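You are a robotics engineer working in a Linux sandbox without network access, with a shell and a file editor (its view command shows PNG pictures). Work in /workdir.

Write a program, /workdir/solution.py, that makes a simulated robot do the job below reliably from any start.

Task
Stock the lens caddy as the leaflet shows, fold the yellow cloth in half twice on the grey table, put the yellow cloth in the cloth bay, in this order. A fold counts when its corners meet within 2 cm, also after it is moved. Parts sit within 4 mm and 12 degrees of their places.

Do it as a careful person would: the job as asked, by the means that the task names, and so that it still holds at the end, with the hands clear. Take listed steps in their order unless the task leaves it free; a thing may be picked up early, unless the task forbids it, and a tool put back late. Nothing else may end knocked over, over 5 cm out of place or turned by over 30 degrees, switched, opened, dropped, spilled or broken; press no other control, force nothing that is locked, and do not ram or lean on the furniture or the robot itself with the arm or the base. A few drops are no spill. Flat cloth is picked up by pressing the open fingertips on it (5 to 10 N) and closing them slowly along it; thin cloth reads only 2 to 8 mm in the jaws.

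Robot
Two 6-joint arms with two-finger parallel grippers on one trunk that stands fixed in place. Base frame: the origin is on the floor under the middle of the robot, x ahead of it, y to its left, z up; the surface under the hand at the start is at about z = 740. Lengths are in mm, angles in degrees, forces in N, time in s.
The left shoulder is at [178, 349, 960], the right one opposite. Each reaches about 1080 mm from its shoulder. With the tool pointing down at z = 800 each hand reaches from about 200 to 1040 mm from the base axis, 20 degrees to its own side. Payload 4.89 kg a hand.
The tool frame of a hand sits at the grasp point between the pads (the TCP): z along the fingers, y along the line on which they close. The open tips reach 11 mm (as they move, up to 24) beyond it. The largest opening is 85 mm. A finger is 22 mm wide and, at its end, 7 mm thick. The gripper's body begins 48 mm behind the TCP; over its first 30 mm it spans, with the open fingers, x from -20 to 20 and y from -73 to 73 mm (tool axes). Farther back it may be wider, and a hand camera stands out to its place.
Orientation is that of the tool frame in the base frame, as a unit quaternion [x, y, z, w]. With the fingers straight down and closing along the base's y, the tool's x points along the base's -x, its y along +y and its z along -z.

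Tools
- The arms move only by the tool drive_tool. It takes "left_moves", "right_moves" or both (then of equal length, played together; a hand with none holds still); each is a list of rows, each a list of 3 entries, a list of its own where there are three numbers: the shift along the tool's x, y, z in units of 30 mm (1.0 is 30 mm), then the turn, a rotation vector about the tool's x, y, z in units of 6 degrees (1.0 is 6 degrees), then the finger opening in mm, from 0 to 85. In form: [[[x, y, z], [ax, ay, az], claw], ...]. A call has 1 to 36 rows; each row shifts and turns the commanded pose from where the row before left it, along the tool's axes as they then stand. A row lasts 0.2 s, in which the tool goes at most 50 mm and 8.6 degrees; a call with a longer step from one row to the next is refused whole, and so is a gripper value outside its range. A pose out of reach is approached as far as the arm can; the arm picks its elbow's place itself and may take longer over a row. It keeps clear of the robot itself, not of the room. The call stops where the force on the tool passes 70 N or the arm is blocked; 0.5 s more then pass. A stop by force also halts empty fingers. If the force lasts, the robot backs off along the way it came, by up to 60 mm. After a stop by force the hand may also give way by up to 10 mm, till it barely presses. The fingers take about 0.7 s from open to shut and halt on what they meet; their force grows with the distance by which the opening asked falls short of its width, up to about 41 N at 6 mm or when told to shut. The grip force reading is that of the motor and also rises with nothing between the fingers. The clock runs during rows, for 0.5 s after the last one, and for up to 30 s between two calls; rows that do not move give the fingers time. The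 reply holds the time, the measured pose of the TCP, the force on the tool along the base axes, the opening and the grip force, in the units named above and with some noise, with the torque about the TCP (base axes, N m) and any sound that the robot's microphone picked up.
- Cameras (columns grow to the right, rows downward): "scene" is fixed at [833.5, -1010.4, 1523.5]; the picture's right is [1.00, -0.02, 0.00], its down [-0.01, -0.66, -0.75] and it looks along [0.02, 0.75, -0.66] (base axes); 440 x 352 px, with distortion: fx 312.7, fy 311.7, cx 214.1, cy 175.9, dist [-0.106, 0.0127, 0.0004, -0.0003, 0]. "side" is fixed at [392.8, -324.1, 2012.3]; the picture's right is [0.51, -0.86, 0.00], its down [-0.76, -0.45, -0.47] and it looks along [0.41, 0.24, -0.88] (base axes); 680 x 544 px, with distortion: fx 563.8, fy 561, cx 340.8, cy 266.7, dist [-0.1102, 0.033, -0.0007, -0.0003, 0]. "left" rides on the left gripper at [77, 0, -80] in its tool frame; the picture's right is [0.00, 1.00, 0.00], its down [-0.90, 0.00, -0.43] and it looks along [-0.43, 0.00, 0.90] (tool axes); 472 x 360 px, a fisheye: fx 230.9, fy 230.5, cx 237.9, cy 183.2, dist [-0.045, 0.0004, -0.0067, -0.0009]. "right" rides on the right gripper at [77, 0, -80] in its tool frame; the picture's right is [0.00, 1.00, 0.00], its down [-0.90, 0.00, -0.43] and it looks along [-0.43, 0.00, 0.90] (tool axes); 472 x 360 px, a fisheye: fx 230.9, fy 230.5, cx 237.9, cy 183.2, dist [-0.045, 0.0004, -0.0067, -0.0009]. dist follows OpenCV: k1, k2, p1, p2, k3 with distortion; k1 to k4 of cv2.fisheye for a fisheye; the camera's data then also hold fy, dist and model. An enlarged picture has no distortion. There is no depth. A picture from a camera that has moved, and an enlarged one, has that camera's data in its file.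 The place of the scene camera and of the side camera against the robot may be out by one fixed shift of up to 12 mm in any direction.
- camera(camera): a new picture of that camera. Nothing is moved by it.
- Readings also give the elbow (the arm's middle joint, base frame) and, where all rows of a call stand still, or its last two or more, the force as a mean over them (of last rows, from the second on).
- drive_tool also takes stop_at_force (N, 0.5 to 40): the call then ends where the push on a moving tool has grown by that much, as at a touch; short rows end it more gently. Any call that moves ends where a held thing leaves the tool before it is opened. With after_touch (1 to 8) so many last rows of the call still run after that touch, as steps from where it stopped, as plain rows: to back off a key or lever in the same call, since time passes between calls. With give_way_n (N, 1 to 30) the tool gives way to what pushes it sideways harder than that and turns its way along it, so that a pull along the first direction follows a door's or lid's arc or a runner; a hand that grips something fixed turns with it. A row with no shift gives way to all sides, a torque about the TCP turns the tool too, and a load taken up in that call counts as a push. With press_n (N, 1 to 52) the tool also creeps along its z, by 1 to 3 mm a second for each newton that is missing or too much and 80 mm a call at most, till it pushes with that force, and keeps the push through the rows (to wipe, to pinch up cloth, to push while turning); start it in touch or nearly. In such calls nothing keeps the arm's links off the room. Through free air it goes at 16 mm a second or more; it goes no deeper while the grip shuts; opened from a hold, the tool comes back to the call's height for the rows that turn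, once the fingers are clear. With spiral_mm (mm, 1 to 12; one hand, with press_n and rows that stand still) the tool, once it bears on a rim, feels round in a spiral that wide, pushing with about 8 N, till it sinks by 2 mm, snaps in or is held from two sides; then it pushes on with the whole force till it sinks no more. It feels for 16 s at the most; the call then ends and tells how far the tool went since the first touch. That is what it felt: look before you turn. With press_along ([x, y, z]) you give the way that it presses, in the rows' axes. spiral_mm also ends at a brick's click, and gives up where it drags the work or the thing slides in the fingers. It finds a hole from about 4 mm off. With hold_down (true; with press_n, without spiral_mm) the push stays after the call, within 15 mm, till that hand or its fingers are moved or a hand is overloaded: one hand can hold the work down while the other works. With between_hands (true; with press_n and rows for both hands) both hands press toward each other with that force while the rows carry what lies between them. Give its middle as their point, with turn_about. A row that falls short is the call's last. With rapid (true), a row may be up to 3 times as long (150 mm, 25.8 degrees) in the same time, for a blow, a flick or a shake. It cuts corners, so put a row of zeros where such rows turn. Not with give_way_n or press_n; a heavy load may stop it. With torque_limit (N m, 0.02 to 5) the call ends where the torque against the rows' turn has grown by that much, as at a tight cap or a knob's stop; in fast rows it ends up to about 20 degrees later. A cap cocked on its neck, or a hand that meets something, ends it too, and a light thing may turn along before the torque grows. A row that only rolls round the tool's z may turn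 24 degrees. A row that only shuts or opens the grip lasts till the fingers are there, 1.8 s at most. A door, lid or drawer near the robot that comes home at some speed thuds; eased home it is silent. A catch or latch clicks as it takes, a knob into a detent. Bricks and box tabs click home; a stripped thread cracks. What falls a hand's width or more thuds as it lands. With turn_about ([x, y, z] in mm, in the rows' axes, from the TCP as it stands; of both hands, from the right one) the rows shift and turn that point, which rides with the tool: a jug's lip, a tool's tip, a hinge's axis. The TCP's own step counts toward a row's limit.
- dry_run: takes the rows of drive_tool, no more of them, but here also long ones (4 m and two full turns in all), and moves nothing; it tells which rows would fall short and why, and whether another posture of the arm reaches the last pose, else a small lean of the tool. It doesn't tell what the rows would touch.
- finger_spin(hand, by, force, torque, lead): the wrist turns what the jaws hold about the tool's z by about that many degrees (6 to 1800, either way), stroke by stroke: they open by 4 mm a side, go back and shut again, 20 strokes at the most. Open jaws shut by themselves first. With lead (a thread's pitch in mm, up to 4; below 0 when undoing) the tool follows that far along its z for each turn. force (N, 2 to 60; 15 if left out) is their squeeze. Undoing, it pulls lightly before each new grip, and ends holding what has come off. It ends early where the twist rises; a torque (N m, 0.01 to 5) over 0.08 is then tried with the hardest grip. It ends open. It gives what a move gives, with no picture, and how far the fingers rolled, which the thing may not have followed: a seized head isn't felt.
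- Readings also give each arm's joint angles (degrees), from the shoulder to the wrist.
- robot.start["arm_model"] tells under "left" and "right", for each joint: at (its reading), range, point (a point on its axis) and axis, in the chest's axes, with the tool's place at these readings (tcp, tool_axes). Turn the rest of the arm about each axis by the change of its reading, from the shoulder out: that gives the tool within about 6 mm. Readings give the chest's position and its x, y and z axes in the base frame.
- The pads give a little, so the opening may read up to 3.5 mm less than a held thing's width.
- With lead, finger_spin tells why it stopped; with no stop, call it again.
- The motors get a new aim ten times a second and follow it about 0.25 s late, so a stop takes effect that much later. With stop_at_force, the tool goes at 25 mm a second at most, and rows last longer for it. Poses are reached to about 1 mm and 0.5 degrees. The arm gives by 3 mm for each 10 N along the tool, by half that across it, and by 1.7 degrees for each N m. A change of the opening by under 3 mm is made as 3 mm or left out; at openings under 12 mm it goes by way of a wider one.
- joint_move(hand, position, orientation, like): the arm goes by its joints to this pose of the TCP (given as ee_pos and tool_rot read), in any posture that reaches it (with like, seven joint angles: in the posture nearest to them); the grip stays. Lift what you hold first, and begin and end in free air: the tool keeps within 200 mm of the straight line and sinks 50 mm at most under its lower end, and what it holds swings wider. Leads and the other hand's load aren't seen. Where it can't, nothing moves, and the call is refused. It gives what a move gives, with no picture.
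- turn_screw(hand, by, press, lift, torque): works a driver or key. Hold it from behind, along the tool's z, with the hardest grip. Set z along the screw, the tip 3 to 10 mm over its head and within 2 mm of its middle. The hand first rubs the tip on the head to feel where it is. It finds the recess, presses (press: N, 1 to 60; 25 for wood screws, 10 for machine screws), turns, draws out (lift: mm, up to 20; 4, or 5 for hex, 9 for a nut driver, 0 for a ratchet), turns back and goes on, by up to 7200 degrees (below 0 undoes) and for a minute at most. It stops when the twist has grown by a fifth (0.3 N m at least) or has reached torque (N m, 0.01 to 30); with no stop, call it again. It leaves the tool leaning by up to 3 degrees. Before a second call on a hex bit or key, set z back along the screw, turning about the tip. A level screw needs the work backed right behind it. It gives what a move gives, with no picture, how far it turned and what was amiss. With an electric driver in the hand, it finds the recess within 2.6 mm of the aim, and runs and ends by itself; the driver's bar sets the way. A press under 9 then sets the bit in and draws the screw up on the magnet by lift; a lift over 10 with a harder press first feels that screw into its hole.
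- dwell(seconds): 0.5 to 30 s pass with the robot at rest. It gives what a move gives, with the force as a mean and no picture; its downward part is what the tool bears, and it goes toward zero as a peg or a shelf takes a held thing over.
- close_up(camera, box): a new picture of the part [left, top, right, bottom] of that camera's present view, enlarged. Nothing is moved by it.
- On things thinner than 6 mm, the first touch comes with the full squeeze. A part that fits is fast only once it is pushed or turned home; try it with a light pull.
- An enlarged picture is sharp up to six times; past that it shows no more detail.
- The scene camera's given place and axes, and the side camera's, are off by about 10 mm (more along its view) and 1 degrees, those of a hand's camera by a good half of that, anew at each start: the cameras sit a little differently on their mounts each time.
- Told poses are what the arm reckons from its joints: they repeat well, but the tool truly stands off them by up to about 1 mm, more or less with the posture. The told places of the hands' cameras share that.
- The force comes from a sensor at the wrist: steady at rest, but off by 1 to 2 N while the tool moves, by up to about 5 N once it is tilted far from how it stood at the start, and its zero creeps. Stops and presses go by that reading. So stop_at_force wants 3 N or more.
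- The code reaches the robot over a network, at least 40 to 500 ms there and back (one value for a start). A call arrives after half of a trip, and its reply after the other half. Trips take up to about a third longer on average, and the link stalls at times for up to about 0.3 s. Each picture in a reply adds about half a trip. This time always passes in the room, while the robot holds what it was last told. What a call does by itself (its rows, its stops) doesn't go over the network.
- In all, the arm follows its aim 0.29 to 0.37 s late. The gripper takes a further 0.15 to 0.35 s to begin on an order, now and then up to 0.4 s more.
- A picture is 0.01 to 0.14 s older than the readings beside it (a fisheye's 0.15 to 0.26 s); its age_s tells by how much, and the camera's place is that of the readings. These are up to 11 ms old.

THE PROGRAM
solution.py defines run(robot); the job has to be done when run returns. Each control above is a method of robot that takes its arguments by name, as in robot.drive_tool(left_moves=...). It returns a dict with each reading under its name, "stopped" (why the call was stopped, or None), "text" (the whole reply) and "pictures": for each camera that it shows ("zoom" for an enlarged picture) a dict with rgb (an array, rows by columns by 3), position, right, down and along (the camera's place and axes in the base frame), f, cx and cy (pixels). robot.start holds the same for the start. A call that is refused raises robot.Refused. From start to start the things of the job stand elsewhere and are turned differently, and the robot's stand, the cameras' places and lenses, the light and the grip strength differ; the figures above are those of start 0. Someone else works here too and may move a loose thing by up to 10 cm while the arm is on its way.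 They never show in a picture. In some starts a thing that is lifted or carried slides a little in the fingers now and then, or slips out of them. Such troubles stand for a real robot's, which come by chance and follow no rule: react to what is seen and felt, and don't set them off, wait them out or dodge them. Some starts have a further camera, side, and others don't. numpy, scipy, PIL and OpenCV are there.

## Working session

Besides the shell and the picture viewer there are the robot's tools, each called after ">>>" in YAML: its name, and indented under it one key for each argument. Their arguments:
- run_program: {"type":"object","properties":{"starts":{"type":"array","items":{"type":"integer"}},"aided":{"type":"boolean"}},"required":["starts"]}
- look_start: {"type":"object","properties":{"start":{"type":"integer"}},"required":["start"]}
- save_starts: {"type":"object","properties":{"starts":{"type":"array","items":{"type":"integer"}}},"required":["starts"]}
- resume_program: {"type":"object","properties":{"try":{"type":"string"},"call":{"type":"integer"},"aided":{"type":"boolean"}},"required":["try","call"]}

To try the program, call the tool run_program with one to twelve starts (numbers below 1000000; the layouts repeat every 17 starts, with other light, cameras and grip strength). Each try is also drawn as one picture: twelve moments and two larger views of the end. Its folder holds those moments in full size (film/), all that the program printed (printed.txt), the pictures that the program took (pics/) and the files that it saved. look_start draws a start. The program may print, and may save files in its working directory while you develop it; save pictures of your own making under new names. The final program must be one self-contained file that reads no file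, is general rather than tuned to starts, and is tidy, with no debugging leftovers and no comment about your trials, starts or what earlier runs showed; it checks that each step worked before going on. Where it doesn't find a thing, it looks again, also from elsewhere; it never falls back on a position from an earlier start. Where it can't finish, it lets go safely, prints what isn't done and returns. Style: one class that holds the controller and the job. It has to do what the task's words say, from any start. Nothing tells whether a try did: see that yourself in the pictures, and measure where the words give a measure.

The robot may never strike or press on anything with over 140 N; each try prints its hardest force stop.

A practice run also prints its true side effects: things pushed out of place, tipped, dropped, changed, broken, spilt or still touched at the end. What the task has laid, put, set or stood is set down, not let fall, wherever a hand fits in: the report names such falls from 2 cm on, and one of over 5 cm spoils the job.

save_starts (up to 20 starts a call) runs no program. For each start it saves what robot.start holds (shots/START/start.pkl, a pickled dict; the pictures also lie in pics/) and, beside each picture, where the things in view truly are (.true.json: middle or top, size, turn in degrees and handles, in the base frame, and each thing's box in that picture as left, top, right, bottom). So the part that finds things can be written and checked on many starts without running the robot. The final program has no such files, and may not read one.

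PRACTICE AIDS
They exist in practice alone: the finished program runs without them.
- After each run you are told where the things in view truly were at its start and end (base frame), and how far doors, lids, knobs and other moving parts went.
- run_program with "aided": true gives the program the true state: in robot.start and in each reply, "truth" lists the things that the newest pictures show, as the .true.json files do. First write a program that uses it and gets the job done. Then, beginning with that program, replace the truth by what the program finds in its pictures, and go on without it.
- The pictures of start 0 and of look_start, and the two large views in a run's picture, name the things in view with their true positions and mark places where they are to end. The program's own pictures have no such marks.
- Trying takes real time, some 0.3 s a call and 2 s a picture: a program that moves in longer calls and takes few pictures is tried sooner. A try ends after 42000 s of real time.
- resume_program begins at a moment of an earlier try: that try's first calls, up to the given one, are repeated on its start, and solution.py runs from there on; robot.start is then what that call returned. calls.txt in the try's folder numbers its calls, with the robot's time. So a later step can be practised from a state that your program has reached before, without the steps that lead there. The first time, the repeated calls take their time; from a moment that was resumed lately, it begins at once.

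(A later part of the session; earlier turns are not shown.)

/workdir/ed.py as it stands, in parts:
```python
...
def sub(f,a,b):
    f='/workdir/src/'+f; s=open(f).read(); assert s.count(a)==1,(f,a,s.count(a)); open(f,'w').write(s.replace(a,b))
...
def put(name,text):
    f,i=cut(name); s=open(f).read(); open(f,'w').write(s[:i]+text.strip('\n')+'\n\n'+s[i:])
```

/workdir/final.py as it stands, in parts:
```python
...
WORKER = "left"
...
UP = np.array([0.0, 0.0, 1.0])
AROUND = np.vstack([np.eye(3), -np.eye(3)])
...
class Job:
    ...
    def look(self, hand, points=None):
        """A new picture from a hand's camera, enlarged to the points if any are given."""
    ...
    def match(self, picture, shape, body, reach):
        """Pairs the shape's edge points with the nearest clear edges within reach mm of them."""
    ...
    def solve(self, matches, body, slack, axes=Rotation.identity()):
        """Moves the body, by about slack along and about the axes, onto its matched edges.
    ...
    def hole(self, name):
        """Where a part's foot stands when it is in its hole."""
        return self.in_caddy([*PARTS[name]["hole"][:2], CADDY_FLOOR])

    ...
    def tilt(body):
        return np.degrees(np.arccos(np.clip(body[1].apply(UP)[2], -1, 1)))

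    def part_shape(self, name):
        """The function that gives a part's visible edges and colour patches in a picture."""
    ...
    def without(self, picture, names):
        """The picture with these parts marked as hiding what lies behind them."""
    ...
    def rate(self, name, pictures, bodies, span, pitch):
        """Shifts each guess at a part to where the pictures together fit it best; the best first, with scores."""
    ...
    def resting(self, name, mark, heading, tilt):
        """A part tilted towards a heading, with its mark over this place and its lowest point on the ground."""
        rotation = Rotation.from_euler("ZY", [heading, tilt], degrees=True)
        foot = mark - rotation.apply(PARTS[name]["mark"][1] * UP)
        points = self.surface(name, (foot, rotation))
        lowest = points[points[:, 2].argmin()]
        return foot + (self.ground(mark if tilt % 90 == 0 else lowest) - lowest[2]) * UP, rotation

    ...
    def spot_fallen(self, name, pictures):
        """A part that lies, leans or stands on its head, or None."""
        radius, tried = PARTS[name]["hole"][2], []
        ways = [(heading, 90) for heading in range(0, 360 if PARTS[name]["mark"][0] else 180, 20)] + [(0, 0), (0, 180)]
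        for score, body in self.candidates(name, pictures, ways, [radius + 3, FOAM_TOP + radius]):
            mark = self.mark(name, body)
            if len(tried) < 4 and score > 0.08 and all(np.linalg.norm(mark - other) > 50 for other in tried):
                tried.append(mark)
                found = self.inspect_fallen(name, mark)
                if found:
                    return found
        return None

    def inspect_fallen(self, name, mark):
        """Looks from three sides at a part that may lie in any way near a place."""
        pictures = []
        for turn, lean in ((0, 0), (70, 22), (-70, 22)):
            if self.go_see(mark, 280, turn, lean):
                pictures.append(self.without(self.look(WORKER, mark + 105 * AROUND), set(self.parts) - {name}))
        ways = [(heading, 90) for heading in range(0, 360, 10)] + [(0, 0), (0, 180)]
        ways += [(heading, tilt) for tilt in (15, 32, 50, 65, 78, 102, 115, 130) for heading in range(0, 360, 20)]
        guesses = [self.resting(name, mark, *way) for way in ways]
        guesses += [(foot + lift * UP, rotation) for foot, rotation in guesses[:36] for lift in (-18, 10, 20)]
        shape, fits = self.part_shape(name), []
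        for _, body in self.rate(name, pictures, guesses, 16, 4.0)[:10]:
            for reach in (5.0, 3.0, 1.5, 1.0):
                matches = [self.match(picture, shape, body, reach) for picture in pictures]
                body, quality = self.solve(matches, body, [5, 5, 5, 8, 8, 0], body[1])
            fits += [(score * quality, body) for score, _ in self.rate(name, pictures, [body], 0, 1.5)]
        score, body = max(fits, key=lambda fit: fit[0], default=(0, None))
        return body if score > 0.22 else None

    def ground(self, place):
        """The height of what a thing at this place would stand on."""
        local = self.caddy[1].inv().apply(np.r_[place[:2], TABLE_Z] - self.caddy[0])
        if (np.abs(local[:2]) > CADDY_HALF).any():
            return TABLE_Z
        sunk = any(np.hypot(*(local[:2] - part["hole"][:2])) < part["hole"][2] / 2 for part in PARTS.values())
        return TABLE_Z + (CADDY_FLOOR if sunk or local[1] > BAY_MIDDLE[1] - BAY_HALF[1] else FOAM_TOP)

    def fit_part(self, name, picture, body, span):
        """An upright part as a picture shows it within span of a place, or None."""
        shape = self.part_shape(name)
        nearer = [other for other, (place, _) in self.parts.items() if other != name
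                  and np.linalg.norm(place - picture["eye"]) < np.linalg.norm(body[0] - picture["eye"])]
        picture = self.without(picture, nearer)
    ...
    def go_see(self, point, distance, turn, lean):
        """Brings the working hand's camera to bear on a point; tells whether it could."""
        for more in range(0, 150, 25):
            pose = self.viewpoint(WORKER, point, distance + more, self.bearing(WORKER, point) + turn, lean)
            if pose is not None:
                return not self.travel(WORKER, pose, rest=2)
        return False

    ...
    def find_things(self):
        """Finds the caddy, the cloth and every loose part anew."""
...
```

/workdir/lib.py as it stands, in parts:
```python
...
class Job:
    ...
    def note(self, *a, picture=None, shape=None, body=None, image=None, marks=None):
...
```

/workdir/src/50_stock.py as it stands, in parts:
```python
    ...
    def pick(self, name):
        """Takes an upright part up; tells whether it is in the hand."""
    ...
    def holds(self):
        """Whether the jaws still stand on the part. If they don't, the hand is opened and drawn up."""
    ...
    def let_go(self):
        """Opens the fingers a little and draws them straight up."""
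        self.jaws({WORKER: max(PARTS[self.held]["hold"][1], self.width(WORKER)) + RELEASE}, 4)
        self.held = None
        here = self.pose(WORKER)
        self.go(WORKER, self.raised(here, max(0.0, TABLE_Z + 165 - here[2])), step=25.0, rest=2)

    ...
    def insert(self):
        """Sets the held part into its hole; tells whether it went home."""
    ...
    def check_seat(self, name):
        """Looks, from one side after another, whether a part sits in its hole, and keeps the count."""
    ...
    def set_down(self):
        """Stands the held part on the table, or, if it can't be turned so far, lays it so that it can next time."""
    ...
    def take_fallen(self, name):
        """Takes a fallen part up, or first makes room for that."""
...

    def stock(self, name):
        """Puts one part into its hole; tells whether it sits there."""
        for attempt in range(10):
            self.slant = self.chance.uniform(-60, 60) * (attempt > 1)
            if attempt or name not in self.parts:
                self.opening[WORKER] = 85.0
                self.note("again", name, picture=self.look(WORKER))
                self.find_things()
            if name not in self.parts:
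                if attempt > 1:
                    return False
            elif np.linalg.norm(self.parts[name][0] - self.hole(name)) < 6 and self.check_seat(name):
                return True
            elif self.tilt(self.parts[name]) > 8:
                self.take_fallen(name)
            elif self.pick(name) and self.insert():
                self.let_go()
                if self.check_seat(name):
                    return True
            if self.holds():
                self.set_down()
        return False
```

```bash
cd /workdir; cat src/00_head.py src/05_init.py; cat t106.py; cat ed.py
```

```text
"""Stock the lens caddy, fold the yellow cloth twice and lay it in the cloth bay.

Lengths are in mm and angles in degrees. A hand's pose is the array
[x, y, z, yaw, pitch, roll] in the base frame: at zero angles the fingers point
down, close along y and have the camera behind them; pitch leans the fingers
ahead and roll leans them to the left. A body is a pair (origin, rotation).
"""
from itertools import combinations, islice, product

import cv2
import numpy as np
from scipy import ndimage
from scipy.optimize import least_squares
from scipy.spatial.transform import Rotation

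HANDS = ("left", "right")
WORKER = "left"
SIDE = {"left": 1.0, "right": -1.0}
OTHER = {"left": "right", "right": "left"}
HOME = {hand: np.array([430.0, SIDE[hand] * 480, 1080.0, 0, 0, 0]) for hand in HANDS}
UP = np.array([0.0, 0.0, 1.0])
AROUND = np.vstack([np.eye(3), -np.eye(3)])
FINGERS_DOWN = Rotation.from_quat([0, 1, 0, 0])
TABLE_Z = 740.0
TRAVEL_Z = 930.0
# A carried part's foot passes this high over the table: above the tallest part in its hole.
CARRY = 114.0
# Above this height the window's frame stands out over the table's back edge.
WINDOW_Z, WINDOW_FRAME = 1170.0, 40.0

# The hand's camera: its place and a line of sight that passes the fingers (tool frame).
CAMERA_PLACE = np.array([77.0, 0.0, -80.0])
SIGHT = np.array([-0.17, 0.0, 0.985])
# Yaw, distance, lean and side step of the views that tell how a camera sits on its mount.
CALIBRATION_VIEWS = ((0, 310, 0, 130), (0, 310, 0, -130), (-60, 300, -20, 0), (-125, 220, 0, 0),
                     (0, 215, 0, 0), (0, 330, 25, 0), (70, 300, -15, 0), (125, 220, 0, 0))

# The arm: tool to wrist, the wrist's two offsets, and the span of the two long links.
WRIST_BACK, WRIST_ASIDE, WRIST_AHEAD, ARM_SPAN = 242.0, 134.0, 100.0, 817.0
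# The wrist's first joint has to stay ahead of or above this point, as x and z from the shoulder's axis.
TRUNK_CORNER = np.array([205.0, -100.0])

# Balls (x, y, z in the tool frame, and radius) that fill a nearly shut hand and its camera.
HAND_BALLS = np.array([(0, y, z, radius) for z, aside, radius in ((8, 12, 16), (-20, 22, 22), (-55, 42, 26))
                       for y in (-aside, aside)]
                      + [(0, 0, -100, 46), (0, 0, -145, 46), (50, 0, -92, 26), (80, 0, -87, 32)], float)
ARM_GAP = 25.0
LEANS = [lean for lean in product(range(-48, 49, 8), repeat=2) if np.hypot(*lean) < 52]
# Both hands work best near this place.
WORKPLACE = np.array([450.0, 0.0, TABLE_Z])

# The caddy, in its own frame: x across it, y towards the cloth bay, z up from the table.
CADDY_HALF = np.array([91.0, 158.0])
CADDY_TOP, CADDY_FLOOR, FOAM_TOP = 27.5, 4.0, 22.0
FOAM_MIDDLE = np.array([0.0, -86.0, FOAM_TOP])
BAY_MIDDLE = np.array([0.0, 69.0, CADDY_FLOOR])
BAY_HALF = np.array([87.0, 85.0])

# The parts in the leaflet's order. hole: x, y and radius in the caddy's frame.
# profile: (height, radius, colour from there on) up the outline of the round part.
# hold: height of the fingertips over the part's foot, and the width that they meet.
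# mark: the colour that tells the part from afar, if it has one, and the height of its middle.
PARTS = {
    "spare lens": dict(
        hole=(-55.0, -54.0, 27.0), hold=(26.0, 52.0), mark=("dusky", 32.0),
        profile=[(0, 25, "black"), (2, 26, "black"), (40.5, 26, "black"), (42, 24.5, "brown"),
                 (42, 21, "black"), (38, 21, "any")]),
    "air blower": dict(
        hole=(10.0, -54.0, 21.0), hold=(29.5, 39.0), mark=("orange", 32.0),
        profile=[(0, 17.5, "orange"), (6, 19.5, "orange"), (41.5, 19.5, "orange"), (55, 15.5, "orange"),
                 (63.5, 6.2, "black"), (98, 2, "black")]),
    "wipes tin": dict(
        hole=(64.0, -54.0, 16.0), hold=(34.0, 31.0), mark=(None, 28.0),
        profile=[(0, 15, "steel"), (23.5, 15, "white"), (44, 15, "steel"), (44, 15.5, "steel"),
                 (54, 15.5, "steel"), (56, 14.8, "steel")]),
    "lens fluid bottle": dict(
        hole=(-64.0, -124.0, 17.0), hold=(30.0, 32.0), mark=("green", 34.0),
        profile=[(0, 16, "white"), (20.5, 16, "green"), (47, 16, "white"), (51.5, 16, "white"),
                 (58.5, 7.5, "green"), (72, 7.5, "green"), (80, 3.5, "green")]),
    "swab tube": dict(
        hole=(-15.0, -124.0, 13.0), hold=(50.0, 26.0), mark=("red", 72.0),
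        profile=[(0, 12, "white"), (63.5, 12, "red"), (63.5, 13, "red"), (75, 13, "red"), (76, 12, "red")]),
    "lens brush": dict(
        hole=(27.0, -124.0, 10.0), hold=(28.0, 18.0), mark=("yellow", 22.0),
        profile=[(0, 9, "yellow"), (44, 9, "yellow"), (45, 7.5, "steel"), (57, 7.5, "brown"),
                 (68, 9.5, "brown"), (76, 7.5, "brown")]),
    "inspection torch": dict(
        hole=(68.0, -124.0, 12.0), hold=(44.0, 17.0), mark=("purple", 37.0),
        profile=[(0, 11, "purple"), (17.5, 11, "purple"), (26, 8.5, "purple"), (71, 8.5, "purple"),
                 (74, 7, "purple")]),
}
# The parts are sought this far from the table's left edge.
PARTS_REACH = 800.0
# A part that stops less than this above its place is in its hole and has only slid in the fingers.
SUNK = 9.0
# How far the jaws shut past a part's width to hold it, and open past it to let it go.
SQUEEZE, RELEASE = 5.5, 8.0

# The cloth's side, and the opening with which the fingertips are set on it.
CLOTH, PINCH = 250.0, 32.0
# How high the hands come in over it, and how far it is drawn along the table.
HOVER, DRAG = 80.0, 45.0
# How high the fingertips hold it where it is drawn along and set down.
LOW = 12.0
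# How far the cloth is made to stand out over the table's edge, and how far from its corners it is clamped.
TAB, INSET = 18.0, 14.0
# The opening with which the fingertips slide it, and how far below the table's top the lower one comes in to clamp it.
STRADDLE, UNDER = 80.0, 35.0
# How far before and above the edge that fingertip stands as the jaws shut.
GAP = 3.0
# The hands' way in a fold, as distance from the table's edge, height, and swing from their lean in the clamp:
# till the cloth hangs before the table, till its end has been drawn in, and back over the fold.
FOLD_HANG = ((0, 40, 0), (20, 160, -25), (-25, 270, -35))
FOLD_DRAW = ((-30, 125, -35), (60, 115, -35), (200, 115, -30))
# That leaves its end this far from the edge, and farther by as much as the jaws hold of it.
TRAILING = 25.0
# From there on the distance counts from where the corners meet.
FOLD_BACK = ((110, 115, -25), (55, 85, -12), (22, 50, 0))
FOLD_DOWN = ((10, 28, 0), (4, 10, 0))
# Where a fold is given up: over the edge again to lay the cloth out flat, or, if it has slipped
# from a hand, up and down over the table.
LAY_OUT = ((70, 250, -35), (-25, 270, -35), (-30, 125, -35), (40, 50, -35), (215, 24, -40), (240, 10, -45))
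SET_DOWN = ((0, 370, -30), (110, 370, -30), (110, 200, -30), (200, 15, -35))
# The hand's way up with the folded cloth.
STOW_LIFT = ((-3, 35, 0), (50, 150, -25), (60, 235, -35))
# The hand's way over the bay's wall: distance from the bay's middle, height and swing.
OVER_WALL = ((120, 235, -35), (120, 150, -35), (110, 110, -35), (50, 70, -28), (-10, 45, -18),
             (-35, CADDY_FLOOR + 10, -10))
# How often it may be handled: in all, and for one fold before it is laid out anew.
MOST_STEPS, MOST_TRIES = 60, 6

# The leaflet's easel: half its width, its depth, and how far back and up its top edge lies.
EASEL_HALF, EASEL_DEPTH, EASEL_TOP = 210.0, 195.0, np.array([150.0, 0.0, 265.0])

# Hue range, least saturation and least brightness (the table's is 1) of each colour.
COLOURS = {
    "red": (-15, 12, 0.4, 0.3), "orange": (13, 33, 0.55, 0.35), "yellow": (36, 68, 0.36, 0.2),
    "green": (120, 165, 0.29, 0.25), "blue": (200, 236, 0.4, 0.15), "violet": (242, 268, 0.22, 0.05),
    "purple": (272, 320, 0.3, 0.15),
}


class Job:
    """The controller of both arms and the job that they do."""

    class Unfinished(Exception):
        """A step could not be done."""

    def __init__(self, robot):
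        self.robot = robot
        self.now = robot.start
        chest = np.array(self.now["chest position"], float)
        self.shoulder = {hand: chest + self.now["arm_model"][hand]["point"][0] for hand in HANDS}
        self.opening = {hand: 85.0 for hand in HANDS}
        self.mount = {hand: np.zeros(6) for hand in HANDS}
        self.skews = {hand: [] for hand in HANDS}
        self.grey = {hand: np.full(3, 150.0) for hand in HANDS}
        self.lens = {}
        for hand in HANDS:
            pose, picture = self.pose(hand), self.now["pictures"][hand]
            back = self.attitude(pose).inv()
            self.lens[hand] = {**picture, **{key: back.apply(picture[key]) for key in ("right", "down", "along")},
                               "position": CAMERA_PLACE}
        self.table = None
        self.caddy = None
        self.parts = {}
        self.stocked = set()
        self.held = None
        self.in_hand = None
        self.slant = 0.0
        self.heap = np.zeros((0, 3))
        self.leaflet = None
        self.clutter = np.zeros((0, 4))
        self.free = None
        self.pinched = {}
        self.clamped = {}
        self.facing = 0.0
        self.station = None
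        self.span = 0.0
        self.released = []
        self.missed = []
        self.last_area = 0.0
        self.steps = []
        self.folds = 0
        self.open_heading = 0.0
        self.tries = 0
        self.stowed = False
        self.chance = np.random.default_rng(0)

from t103 import *
for f,m,q in pickle.load(open('twofold.pkl','rb')):
    if not 739<q[:,2].min()<760: continue
    d,ps=load(f); p=ps[0]; bay=f.split('/')[1:]; 
    j.caddy=(np.array([5000,0,740.]),j.caddy[1]); z=744 if np.mean(j.coloured(p,'blue'))>0.15 else 740
    j.ground=lambda x: z
    c=j.trace(p,d['low'],d['high'])
    if c is None: continue
    h=j.relief(ps,c['grid'])
    a,b=(j.unit(np.r_[w,0]) for w in j.rectangle(c)); ways=np.array([w*np.sign(w@(q.mean(0)-c['middle'])) for w in (a,b)])
    o=np.c_[c['outline'],np.full(len(c['outline']),z+2)]; corner=o[(o@ways.sum(0)).argmax()]
    e=hem_ends(j,p,corner,ways,0.9,4.4); s=np.linalg.norm(e[:,None]-e,axis=-1).max()
    r=[np.percentile(h[(np.linalg.norm(c['grid']-corner,axis=-1)<R)&(c['depth']>0)],P) for R,P in ((18,50),(12,75),(8,75))]
    print(f[14:21],z,'true',round(m),'top',q[:,2].max()-z-2,'low',q[:,2].min()-z-2,'est',np.round(r),'stag',round(s),'->',round(np.hypot(s,r[1])))
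import re
def sub(f,a,b):
    f='/workdir/src/'+f; s=open(f).read(); assert s.count(a)==1,(f,a,s.count(a)); open(f,'w').write(s.replace(a,b))
def cut(name):
    """remove a method from whichever file has it; returns (file, position)"""
    import glob
    for f in glob.glob('/workdir/src/[0-9]*.py'):
        s=open(f).read(); m=re.search(r'(    @staticmethod\n)?    def '+name+r'\(.*?\n\n(?=    (def |@|# -)|\Z)',s,re.S)
        if m: open(f,'w').write(s[:m.start()]+s[m.end():]); return f,m.start()
    raise KeyError(name)
def put(name,text):
    f,i=cut(name); s=open(f).read(); open(f,'w').write(s[:i]+text.strip('\n')+'\n\n'+s[i:])
```

```bash
cd /workdir; cat > /tmp/e1.py <<'EOF'
import sys; sys.path.insert(0,'/workdir')
from ed import *
put('inspect_fallen','''
    def inspect_fallen(self, name, mark):
        """Looks from three sides at a part that may lie in any way near a place."""
        pictures = []
        for turn, lean in ((0, 0), (70, 22), (-70, 22)):
            if self.go_see(mark, 280, turn + self.slant / 2, lean):
                pictures.append(self.without(self.look(WORKER, mark + 105 * AROUND), set(self.parts) - {name}))
        score, body = self.fit_fallen(name, pictures, mark)
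        for picture in pictures[:3] if body else ():
            self.note("fallen", name, score, body[0], body[1].apply(UP), picture=picture, shape=self.part_shape(name), body=body)
        return body if score > 0.22 - 0.02 * self.searches else None

    def fit_fallen(self, name, pictures, mark):
        """The way of lying near a place that fits the pictures of a part best, with its score."""
        ways = [(heading, 90) for heading in range(0, 360, 10)] + [(0, 0), (0, 180)]
        ways += [(heading, tilt) for tilt in (15, 32, 50, 65, 78, 102, 115, 130) for heading in range(0, 360, 20)]
        guesses = [self.resting(name, mark, *way) for way in ways]
        guesses += [(foot + lift * UP, rotation) for foot, rotation in guesses[:36] for lift in (-18, 10, 20)]
        rough, fine = self.rate(name, pictures, guesses, 16, 4.0)[:16], []
        for _, (foot, rotation) in rough:
            near = [(foot + lift * UP, self.turn(by) * rotation) for lift in (-3, 0, 3) for by in (-5, 0, 5)]
            fine += self.rate(name, pictures, near, 6, 1.5)[:1]
        fine.sort(key=lambda entry: -entry[0])
        shape, fits = self.part_shape(name), []
        for found, reaches in ((rough[:10], (5.0, 3.0, 1.5, 1.0)), (fine[:8], (2.5, 1.5, 1.0))):
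            for _, body in found:
                for reach in reaches:
                    matches = [self.match(picture, shape, body, reach) for picture in pictures]
                    body, quality = self.solve(matches, body, [5, 5, 5, 8, 8, 0], body[1])
                fits += [(score * quality, body) for score, _ in self.rate(name, pictures, [body], 0, 1.5)]
        return max(fits, key=lambda fit: fit[0], default=(0, None))
''')
put('stock','''
    def stock(self, name):
        """Puts one part into its hole; tells whether it sits there."""
        self.searches = 0
        for attempt in range(14):
            self.slant = self.chance.uniform(-60, 60) * (attempt > 1)
            if attempt or name not in self.parts:
                self.opening[WORKER] = 85.0
                self.note("again", name, picture=self.look(WORKER))
                self.find_things()
            self.searches = 0 if name in self.parts else self.searches + 1
            if name not in self.parts:
                if self.searches > 3:
                    return False
            elif np.linalg.norm(self.parts[name][0] - self.hole(name)) < 6 and self.check_seat(name):
                return True
            elif self.tilt(self.parts[name]) > 8:
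                self.take_fallen(name)
            elif self.pick(name) and self.insert():
                self.let_go()
                if self.check_seat(name):
                    return True
            if self.holds():
                self.set_down()
        return False
''')
sub('05_init.py','        self.slant = 0.0\n','        self.slant = 0.0\n        self.searches = 0\n')
EOF
python3 /tmp/e1.py; tail -30 src/50_stock.py; cat replay.py; cat t103.py; cat strip.py | head -60
```

```text
        if self.travel(WORKER, self.raised(pose, CARRY)) or self.lower(pose) > 4:
            self.go(WORKER, self.raised(pose, CARRY))
        else:
            self.take(name)

    def stock(self, name):
        """Puts one part into its hole; tells whether it sits there."""
        self.searches = 0
        for attempt in range(14):
            self.slant = self.chance.uniform(-60, 60) * (attempt > 1)
            if attempt or name not in self.parts:
                self.opening[WORKER] = 85.0
                self.note("again", name, picture=self.look(WORKER))
                self.find_things()
            self.searches = 0 if name in self.parts else self.searches + 1
            if name not in self.parts:
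                if self.searches > 3:
                    return False
            elif np.linalg.norm(self.parts[name][0] - self.hole(name)) < 6 and self.check_seat(name):
                return True
            elif self.tilt(self.parts[name]) > 8:
                self.take_fallen(name)
            elif self.pick(name) and self.insert():
                self.let_go()
                if self.check_seat(name):
                    return True
            if self.holds():
                self.set_down()
        return False

"""Offline access to the pictures of an unaided run."""
import json,glob,pickle,os,re,sys,numpy as np,cv2
src=''.join(open(f).read() for f in sorted(glob.glob('/workdir/src/[0-9]*.py')))+open('/workdir/src/dev.py').read()
exec(src)
Job.note=lambda s,*a,**k: print(*[np.round(x,2).tolist() if isinstance(x,(np.ndarray,float)) else x for x in a]) if getattr(s,'loud',0) else None
Job.keep=lambda s,*a:None
for n in 'cl pairs dev_held dev_peek dev_free dev_side dev_step'.split(): setattr(Job,n,lambda s,*a,**k:None)
class R:
    class Refused(Exception): pass
def job(run):
    S=int(run.split('start')[1]); r=R(); r.start=pickle.load(open('/workdir/shots/%d/start.pkl'%S,'rb')); r.seen={}
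    j=Job(r); j.run='/workdir/runs/'+run; j.S=S
    seen={}
    for f in glob.glob('/workdir/shots/%d/pics/*.true.json'%S):
        for t in json.load(open(f))['things']: seen[t['name']]=t
    j.seen=seen
    tb=seen['grey table']; tc=np.array(tb.get('top',tb.get('centre')))[:2]; j.table=np.array([tc-[242,585],tc+[242,585]])
    cd=seen['lens caddy']; j.caddy=np.r_[cd['centre'][:2],TABLE_Z],j.turn(cd['yaw'])
    j.files={int(os.path.basename(f).split('_')[0]):f for f in glob.glob(j.run+'/pics/*.png') if not os.path.basename(f).startswith('000')}
    f=j.run+'/mount.pkl'
    if os.path.exists(f): j.mount,j.caddy=pickle.load(open(f,'rb'))
    else:
        nums=sorted(j.files); z=[n for n in nums if 'zoom' in j.files[n]]
        first=z[0]; left=[n for n in nums if n>=first][:8]
        cal(j,'left',left)
        best=None
        later=[n for n in nums if n>left[-1]][:24]
        # the right hand's views: those aimed at the foam from a mirrored set of poses
        r0=[n for n in later if aimed(j,n)]
        cal(j,'right',r0[:8]); pickle.dump((j.mount,j.caddy),open(f,'wb'))
    return j
def raw(j,n):
    f=j.files[n]; p=json.load(open(f[:-4]+'.json')); p={k:np.array(v) if isinstance(v,list) else v for k,v in p.items()}
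    p['rgb']=np.ascontiguousarray(cv2.imread(f)[...,::-1]); return p
def aimed(j,n):
    p=j.mounted(raw(j,n),np.zeros(6)); u=j.project(p,j.foam_corners()); H,W=p['rgb'].shape[:2]
    return 'zoom' in j.files[n] and np.ptp(u,axis=0).max()>0.7*max(H,W) and (u>-40).all() and (u<[W+40,H+40]).all() or 'right' in j.files[n]
def pic(j,n,hand,opening=85.0):
    p=raw(j,n); L=j.lens[hand]
    A=np.array([p[k] for k in('right','down','along')]).T; B=np.array([L[k] for k in('right','down','along')]).T
    rot=Rotation.from_matrix(A@np.linalg.inv(B)); pose=j.pose_of(hand,p['position']-rot.apply(CAMERA_PLACE),rot)
    j.skews[hand]=[]
    out=j.develop(hand,p,pose,opening); out['pose']=pose; return out
def cal(j,hand,nums):
    matches=[]
    for n in nums:
        p=pic(j,n,hand); body,q=j.fit_caddy(p,26)
        if q>0.55: matches.append(j.match(p,j.caddy_shape,body,1.0))
    slack=[20,20,0,0,0,5,1,1,1,.12,.12,.12]
    body,q=j.solve(matches,j.caddy,slack)
    matches=[j.match(j.mounted(m['picture'],j.mount[hand]),j.caddy_shape,body,1.0) for m in matches]
    body,q=j.solve(matches,body,slack); print('cal',j.S,hand,nums,len(matches),round(q,2),j.mount[hand].round(2),(body[0]-j.caddy[0]).round(1)); j.caddy=body
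def draw(j,p,shape,body):
    im=p['rgb'].copy(); pts,_,patches=shape(p,body)
    for u in j.project(p,body[0]+body[1].apply(pts)):
        if np.abs(u).max()<5000: cv2.circle(im,(int(u[0]*16),int(u[1]*16)),14,(255,0,255),-1,cv2.LINE_AA,4)
    for pts in patches.values():
        for u in j.project(p,body[0]+body[1].apply(pts)): cv2.circle(im,(int(u[0]),int(u[1])),1,(0,255,0),-1)
    return im
def tiles(ims,cols,w,out='/tmp/a.png'):
    o=[]
    for im in ims:
        if im.ndim==2: im=np.dstack([im]*3)
        s=w/max(im.shape[:2]); im=cv2.resize(np.ascontiguousarray(im).astype(np.uint8),None,fx=s,fy=s,interpolation=cv2.INTER_CUBIC if s>1 else cv2.INTER_AREA)
        o.append(cv2.copyMakeBorder(im,0,w-im.shape[0],0,w-im.shape[1],0))
    while len(o)%cols: o.append(o[0]*0)
    cv2.imwrite(out,np.vstack([np.hstack(o[i:i+cols]) for i in range(0,len(o),cols)])[...,::-1])
from t96 import *
import sys
def hem_ends(self,picture,corner,ways,STEP=0.55,LINE=5.0,dbg=None):
    ends=[corner]
    for outward in (ways,ways[::-1]):
        grid=corner-self.plane((-25,-20),(45,45),0.25,0)[...,:2]@outward
        pixels=self.project(picture,grid)
        mask=self.cloth_mask(picture,pixels,3000)
        if mask is None: continue
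        columns=np.arange(mask.shape[1]); front=np.where(mask.any(0),mask.argmax(0),len(mask)-1)
        f=ndimage.gaussian_filter1d(front/4.0,1.5)
        at=lambda k: f[np.clip(columns+k,0,len(f)-1)]
        step=(at(-4)-at(4))-np.maximum(at(-12)-at(-4),at(4)-at(12)).clip(0)
        shade=np.log(self.sample(picture['tone'],pixels)[...,:2].mean(-1)+0.1)
        inner=ndimage.binary_erosion(mask,iterations=7)
        resp=np.dstack([ndimage.gaussian_filter(shade,2.2,order=(0,o)) for o in (1,2)])
        resp/=1.48*np.median(np.abs(resp[inner]),0); resp*=inner[...,None]
        start=ndimage.maximum_filter1d(front,17)
        depth=np.arange(8,56,2.0); lines=[]
        for slant in np.arange(-0.4,0.41,0.04):
            s=self.sample(resp,np.stack([columns[:,None]+slant*depth,start[:,None]+depth],-1)).clip(-4,4)
            lines.append(np.linalg.norm(s.mean(1),axis=-1))
        line=np.max(lines,0)
        near=(columns>80)&(columns<80+4*28)&(f<40)
        for kind,score,thr in (('s',step,STEP),('l',line,LINE)):
            for c in np.flatnonzero(near&(score==ndimage.maximum_filter1d(score,9))&(score>thr)):
                ends.append(grid[front[c+6],c])
                if dbg is not None: dbg.append((kind,score[c],ends[-1]))
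    return np.array(ends)
def cases(kind):
    if kind=='two':
        for f,m,q in pickle.load(open('twofold.pkl','rb')):
            if q[:,2].min()>760: continue
            d,ps=load(f); p=ps[0]
            z=745 if q[:,2].min()>743.5 and q[:,2].min()<760 and 'bay' else 741
            j.caddy=(np.array([5000,0,740.]),j.caddy[1]); c=j.trace(p,d['low'],d['high'])
            if c is None: continue
            a,b=(j.unit(np.r_[w,0]) for w in j.rectangle(c)); ways=np.array([w*np.sign(w@(q.mean(0)-c['middle'])) for w in (a,b)])
            o=np.c_[c['outline'],np.full(len(c['outline']),742)]; corner=o[(o@ways.sum(0)).argmax()]
            yield f,ps,corner,ways,q
    else:
        for f,k,q,z in pickle.load(open('looks.pkl','rb')):
            lo,hi=dict(look1=(830,900),look2=(790,830),look3=(770,790),tab=(0,770))[kind]
            if not lo<z<hi: continue
            d,ps=load(f); p=ps[0]; ways=j.corner_ways(p['hand'],0)
            grid=np.r_[d['guess'][:2],742]+j.plane((-60,-80),(60,50),1.0,0)[...,:2]@ways
            mask=j.cloth_mask(p,j.project(p,grid),300); reach=grid[mask]@ways.sum(0); corner=grid[mask][reach>=reach.max()-2].mean(0)
            yield f,ps,corner,ways,q
if __name__=='__main__':
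    ims=[]
    for f,ps,corner,ways,q in list(cases(sys.argv[1]))[int(sys.argv[2]):][:35]:
        p=ps[0]; dbg=[]; e=hem_ends(j,p,corner,ways,0.35,1.6,dbg)
        g=corner-j.plane((-20,-20),(36,36),0.2,0)[...,:2]@ways
        im=np.ascontiguousarray(j.sample(p['rgb'],j.project(p,g)).clip(0,255).astype(np.uint8))
        def px(x):
            y=p['eye']+(x-p['eye'])*(742-p['eye'][2])/(x[2]-p['eye'][2]); u=((corner-y)@ways.T+20)*5; return int(u[1]),int(u[0])
        for x in q: cv2.circle(im,px(x),4,(0,150,0),1)
        for n,(k,s,x) in enumerate(dbg):
            col=(255,0,0) if k=='s' else (0,0,255); cv2.circle(im,px(x),2,col,-1); u=px(x); cv2.putText(im,'%.1f'%s,(u[0]-30,u[1]-8-10*(k=='l')),0,0.4,col)
        cv2.putText(im,f[5:21].replace('_start',' ')+' %d'%np.linalg.norm(q[:,None]-q,axis=-1).max(),(3,14),0,0.5,(0,0,0)); ims.append(im)
    tiles(ims,7,280)
import ast, glob, re, sys
src = ''.join(open(f).read() for f in sorted(glob.glob('/workdir/src/[0-9]*.py')))
src = re.sub(r'.*# DEV\n', '', src)
for a in (' and not self.dev_peek("hang")', ' and self.dev_hang()', ' and not self.dev_late()'):
    src = src.replace(a, '')
def isdev(n):
    if isinstance(n, ast.Expr) and isinstance(n.value, ast.Call) and isinstance(n.value.func, ast.Attribute):
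        f = n.value.func
        return isinstance(f.value, ast.Name) and f.value.id == 'self' and (f.attr in ('note', 'cl', 'keep', 'pairs') or f.attr.startswith('dev_'))
    return isinstance(n, (ast.For, ast.If)) and not n.orelse and all(map(isdev, n.body))
drop = set()
for n in ast.walk(ast.parse(src)):
    if isdev(n): drop |= set(range(n.lineno, n.end_lineno + 1))
src = ''.join(l for i, l in enumerate(src.splitlines(True), 1) if i not in drop)
src = src.rstrip('\n') + '\n\n\ndef run(robot):\n    Job(robot).do()\n'
open('/workdir/final.py', 'w').write(src)
tree = ast.parse(src)
names = [n.id for n in ast.walk(tree) if isinstance(n, ast.Name) and isinstance(n.ctx, ast.Load)]
attrs = [n.attr for n in ast.walk(tree) if isinstance(n, ast.Attribute) and isinstance(n.ctx, ast.Load)]
cls = [n for n in tree.body if isinstance(n, ast.ClassDef)][0]
for n in tree.body:
    if isinstance(n, ast.Assign):
        for t in ast.walk(n.targets[0]):
            if isinstance(t, ast.Name) and t.id not in names: print('unused constant', t.id)
    if isinstance(n, ast.ImportFrom):
        for a in n.names:
            if a.name not in names: print('unused import', a.name)
methods = {n.name for n in cls.body if isinstance(n, (ast.FunctionDef, ast.ClassDef))}
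stored = {n.attr for n in ast.walk(cls) if isinstance(n, ast.Attribute) and isinstance(n.ctx, ast.Store)}
for m in methods | stored:
    if m not in attrs and m != '__init__': print('unused member', m)
for n in ast.walk(cls):
    if isinstance(n, ast.Attribute) and isinstance(n.value, ast.Name) and n.value.id == 'self' and n.attr not in methods | stored: print('UNDEFINED', n.attr, n.lineno)
for f in cls.body:
    if isinstance(f, ast.FunctionDef):
        ld = {n.id for n in ast.walk(f) if isinstance(n, ast.Name) and isinstance(n.ctx, ast.Load)}
        st = {n.id for n in ast.walk(f) if isinstance(n, ast.Name) and isinstance(n.ctx, ast.Store)} | {a.arg for a in f.args.args}
        for v in st - ld - {'_'}: print('unused local', f.name, v)
L = src.splitlines()
print(len(L), 'lines;', sum(len(l) > 120 for l in L), 'over 120; longest', max(map(len, L)))
```

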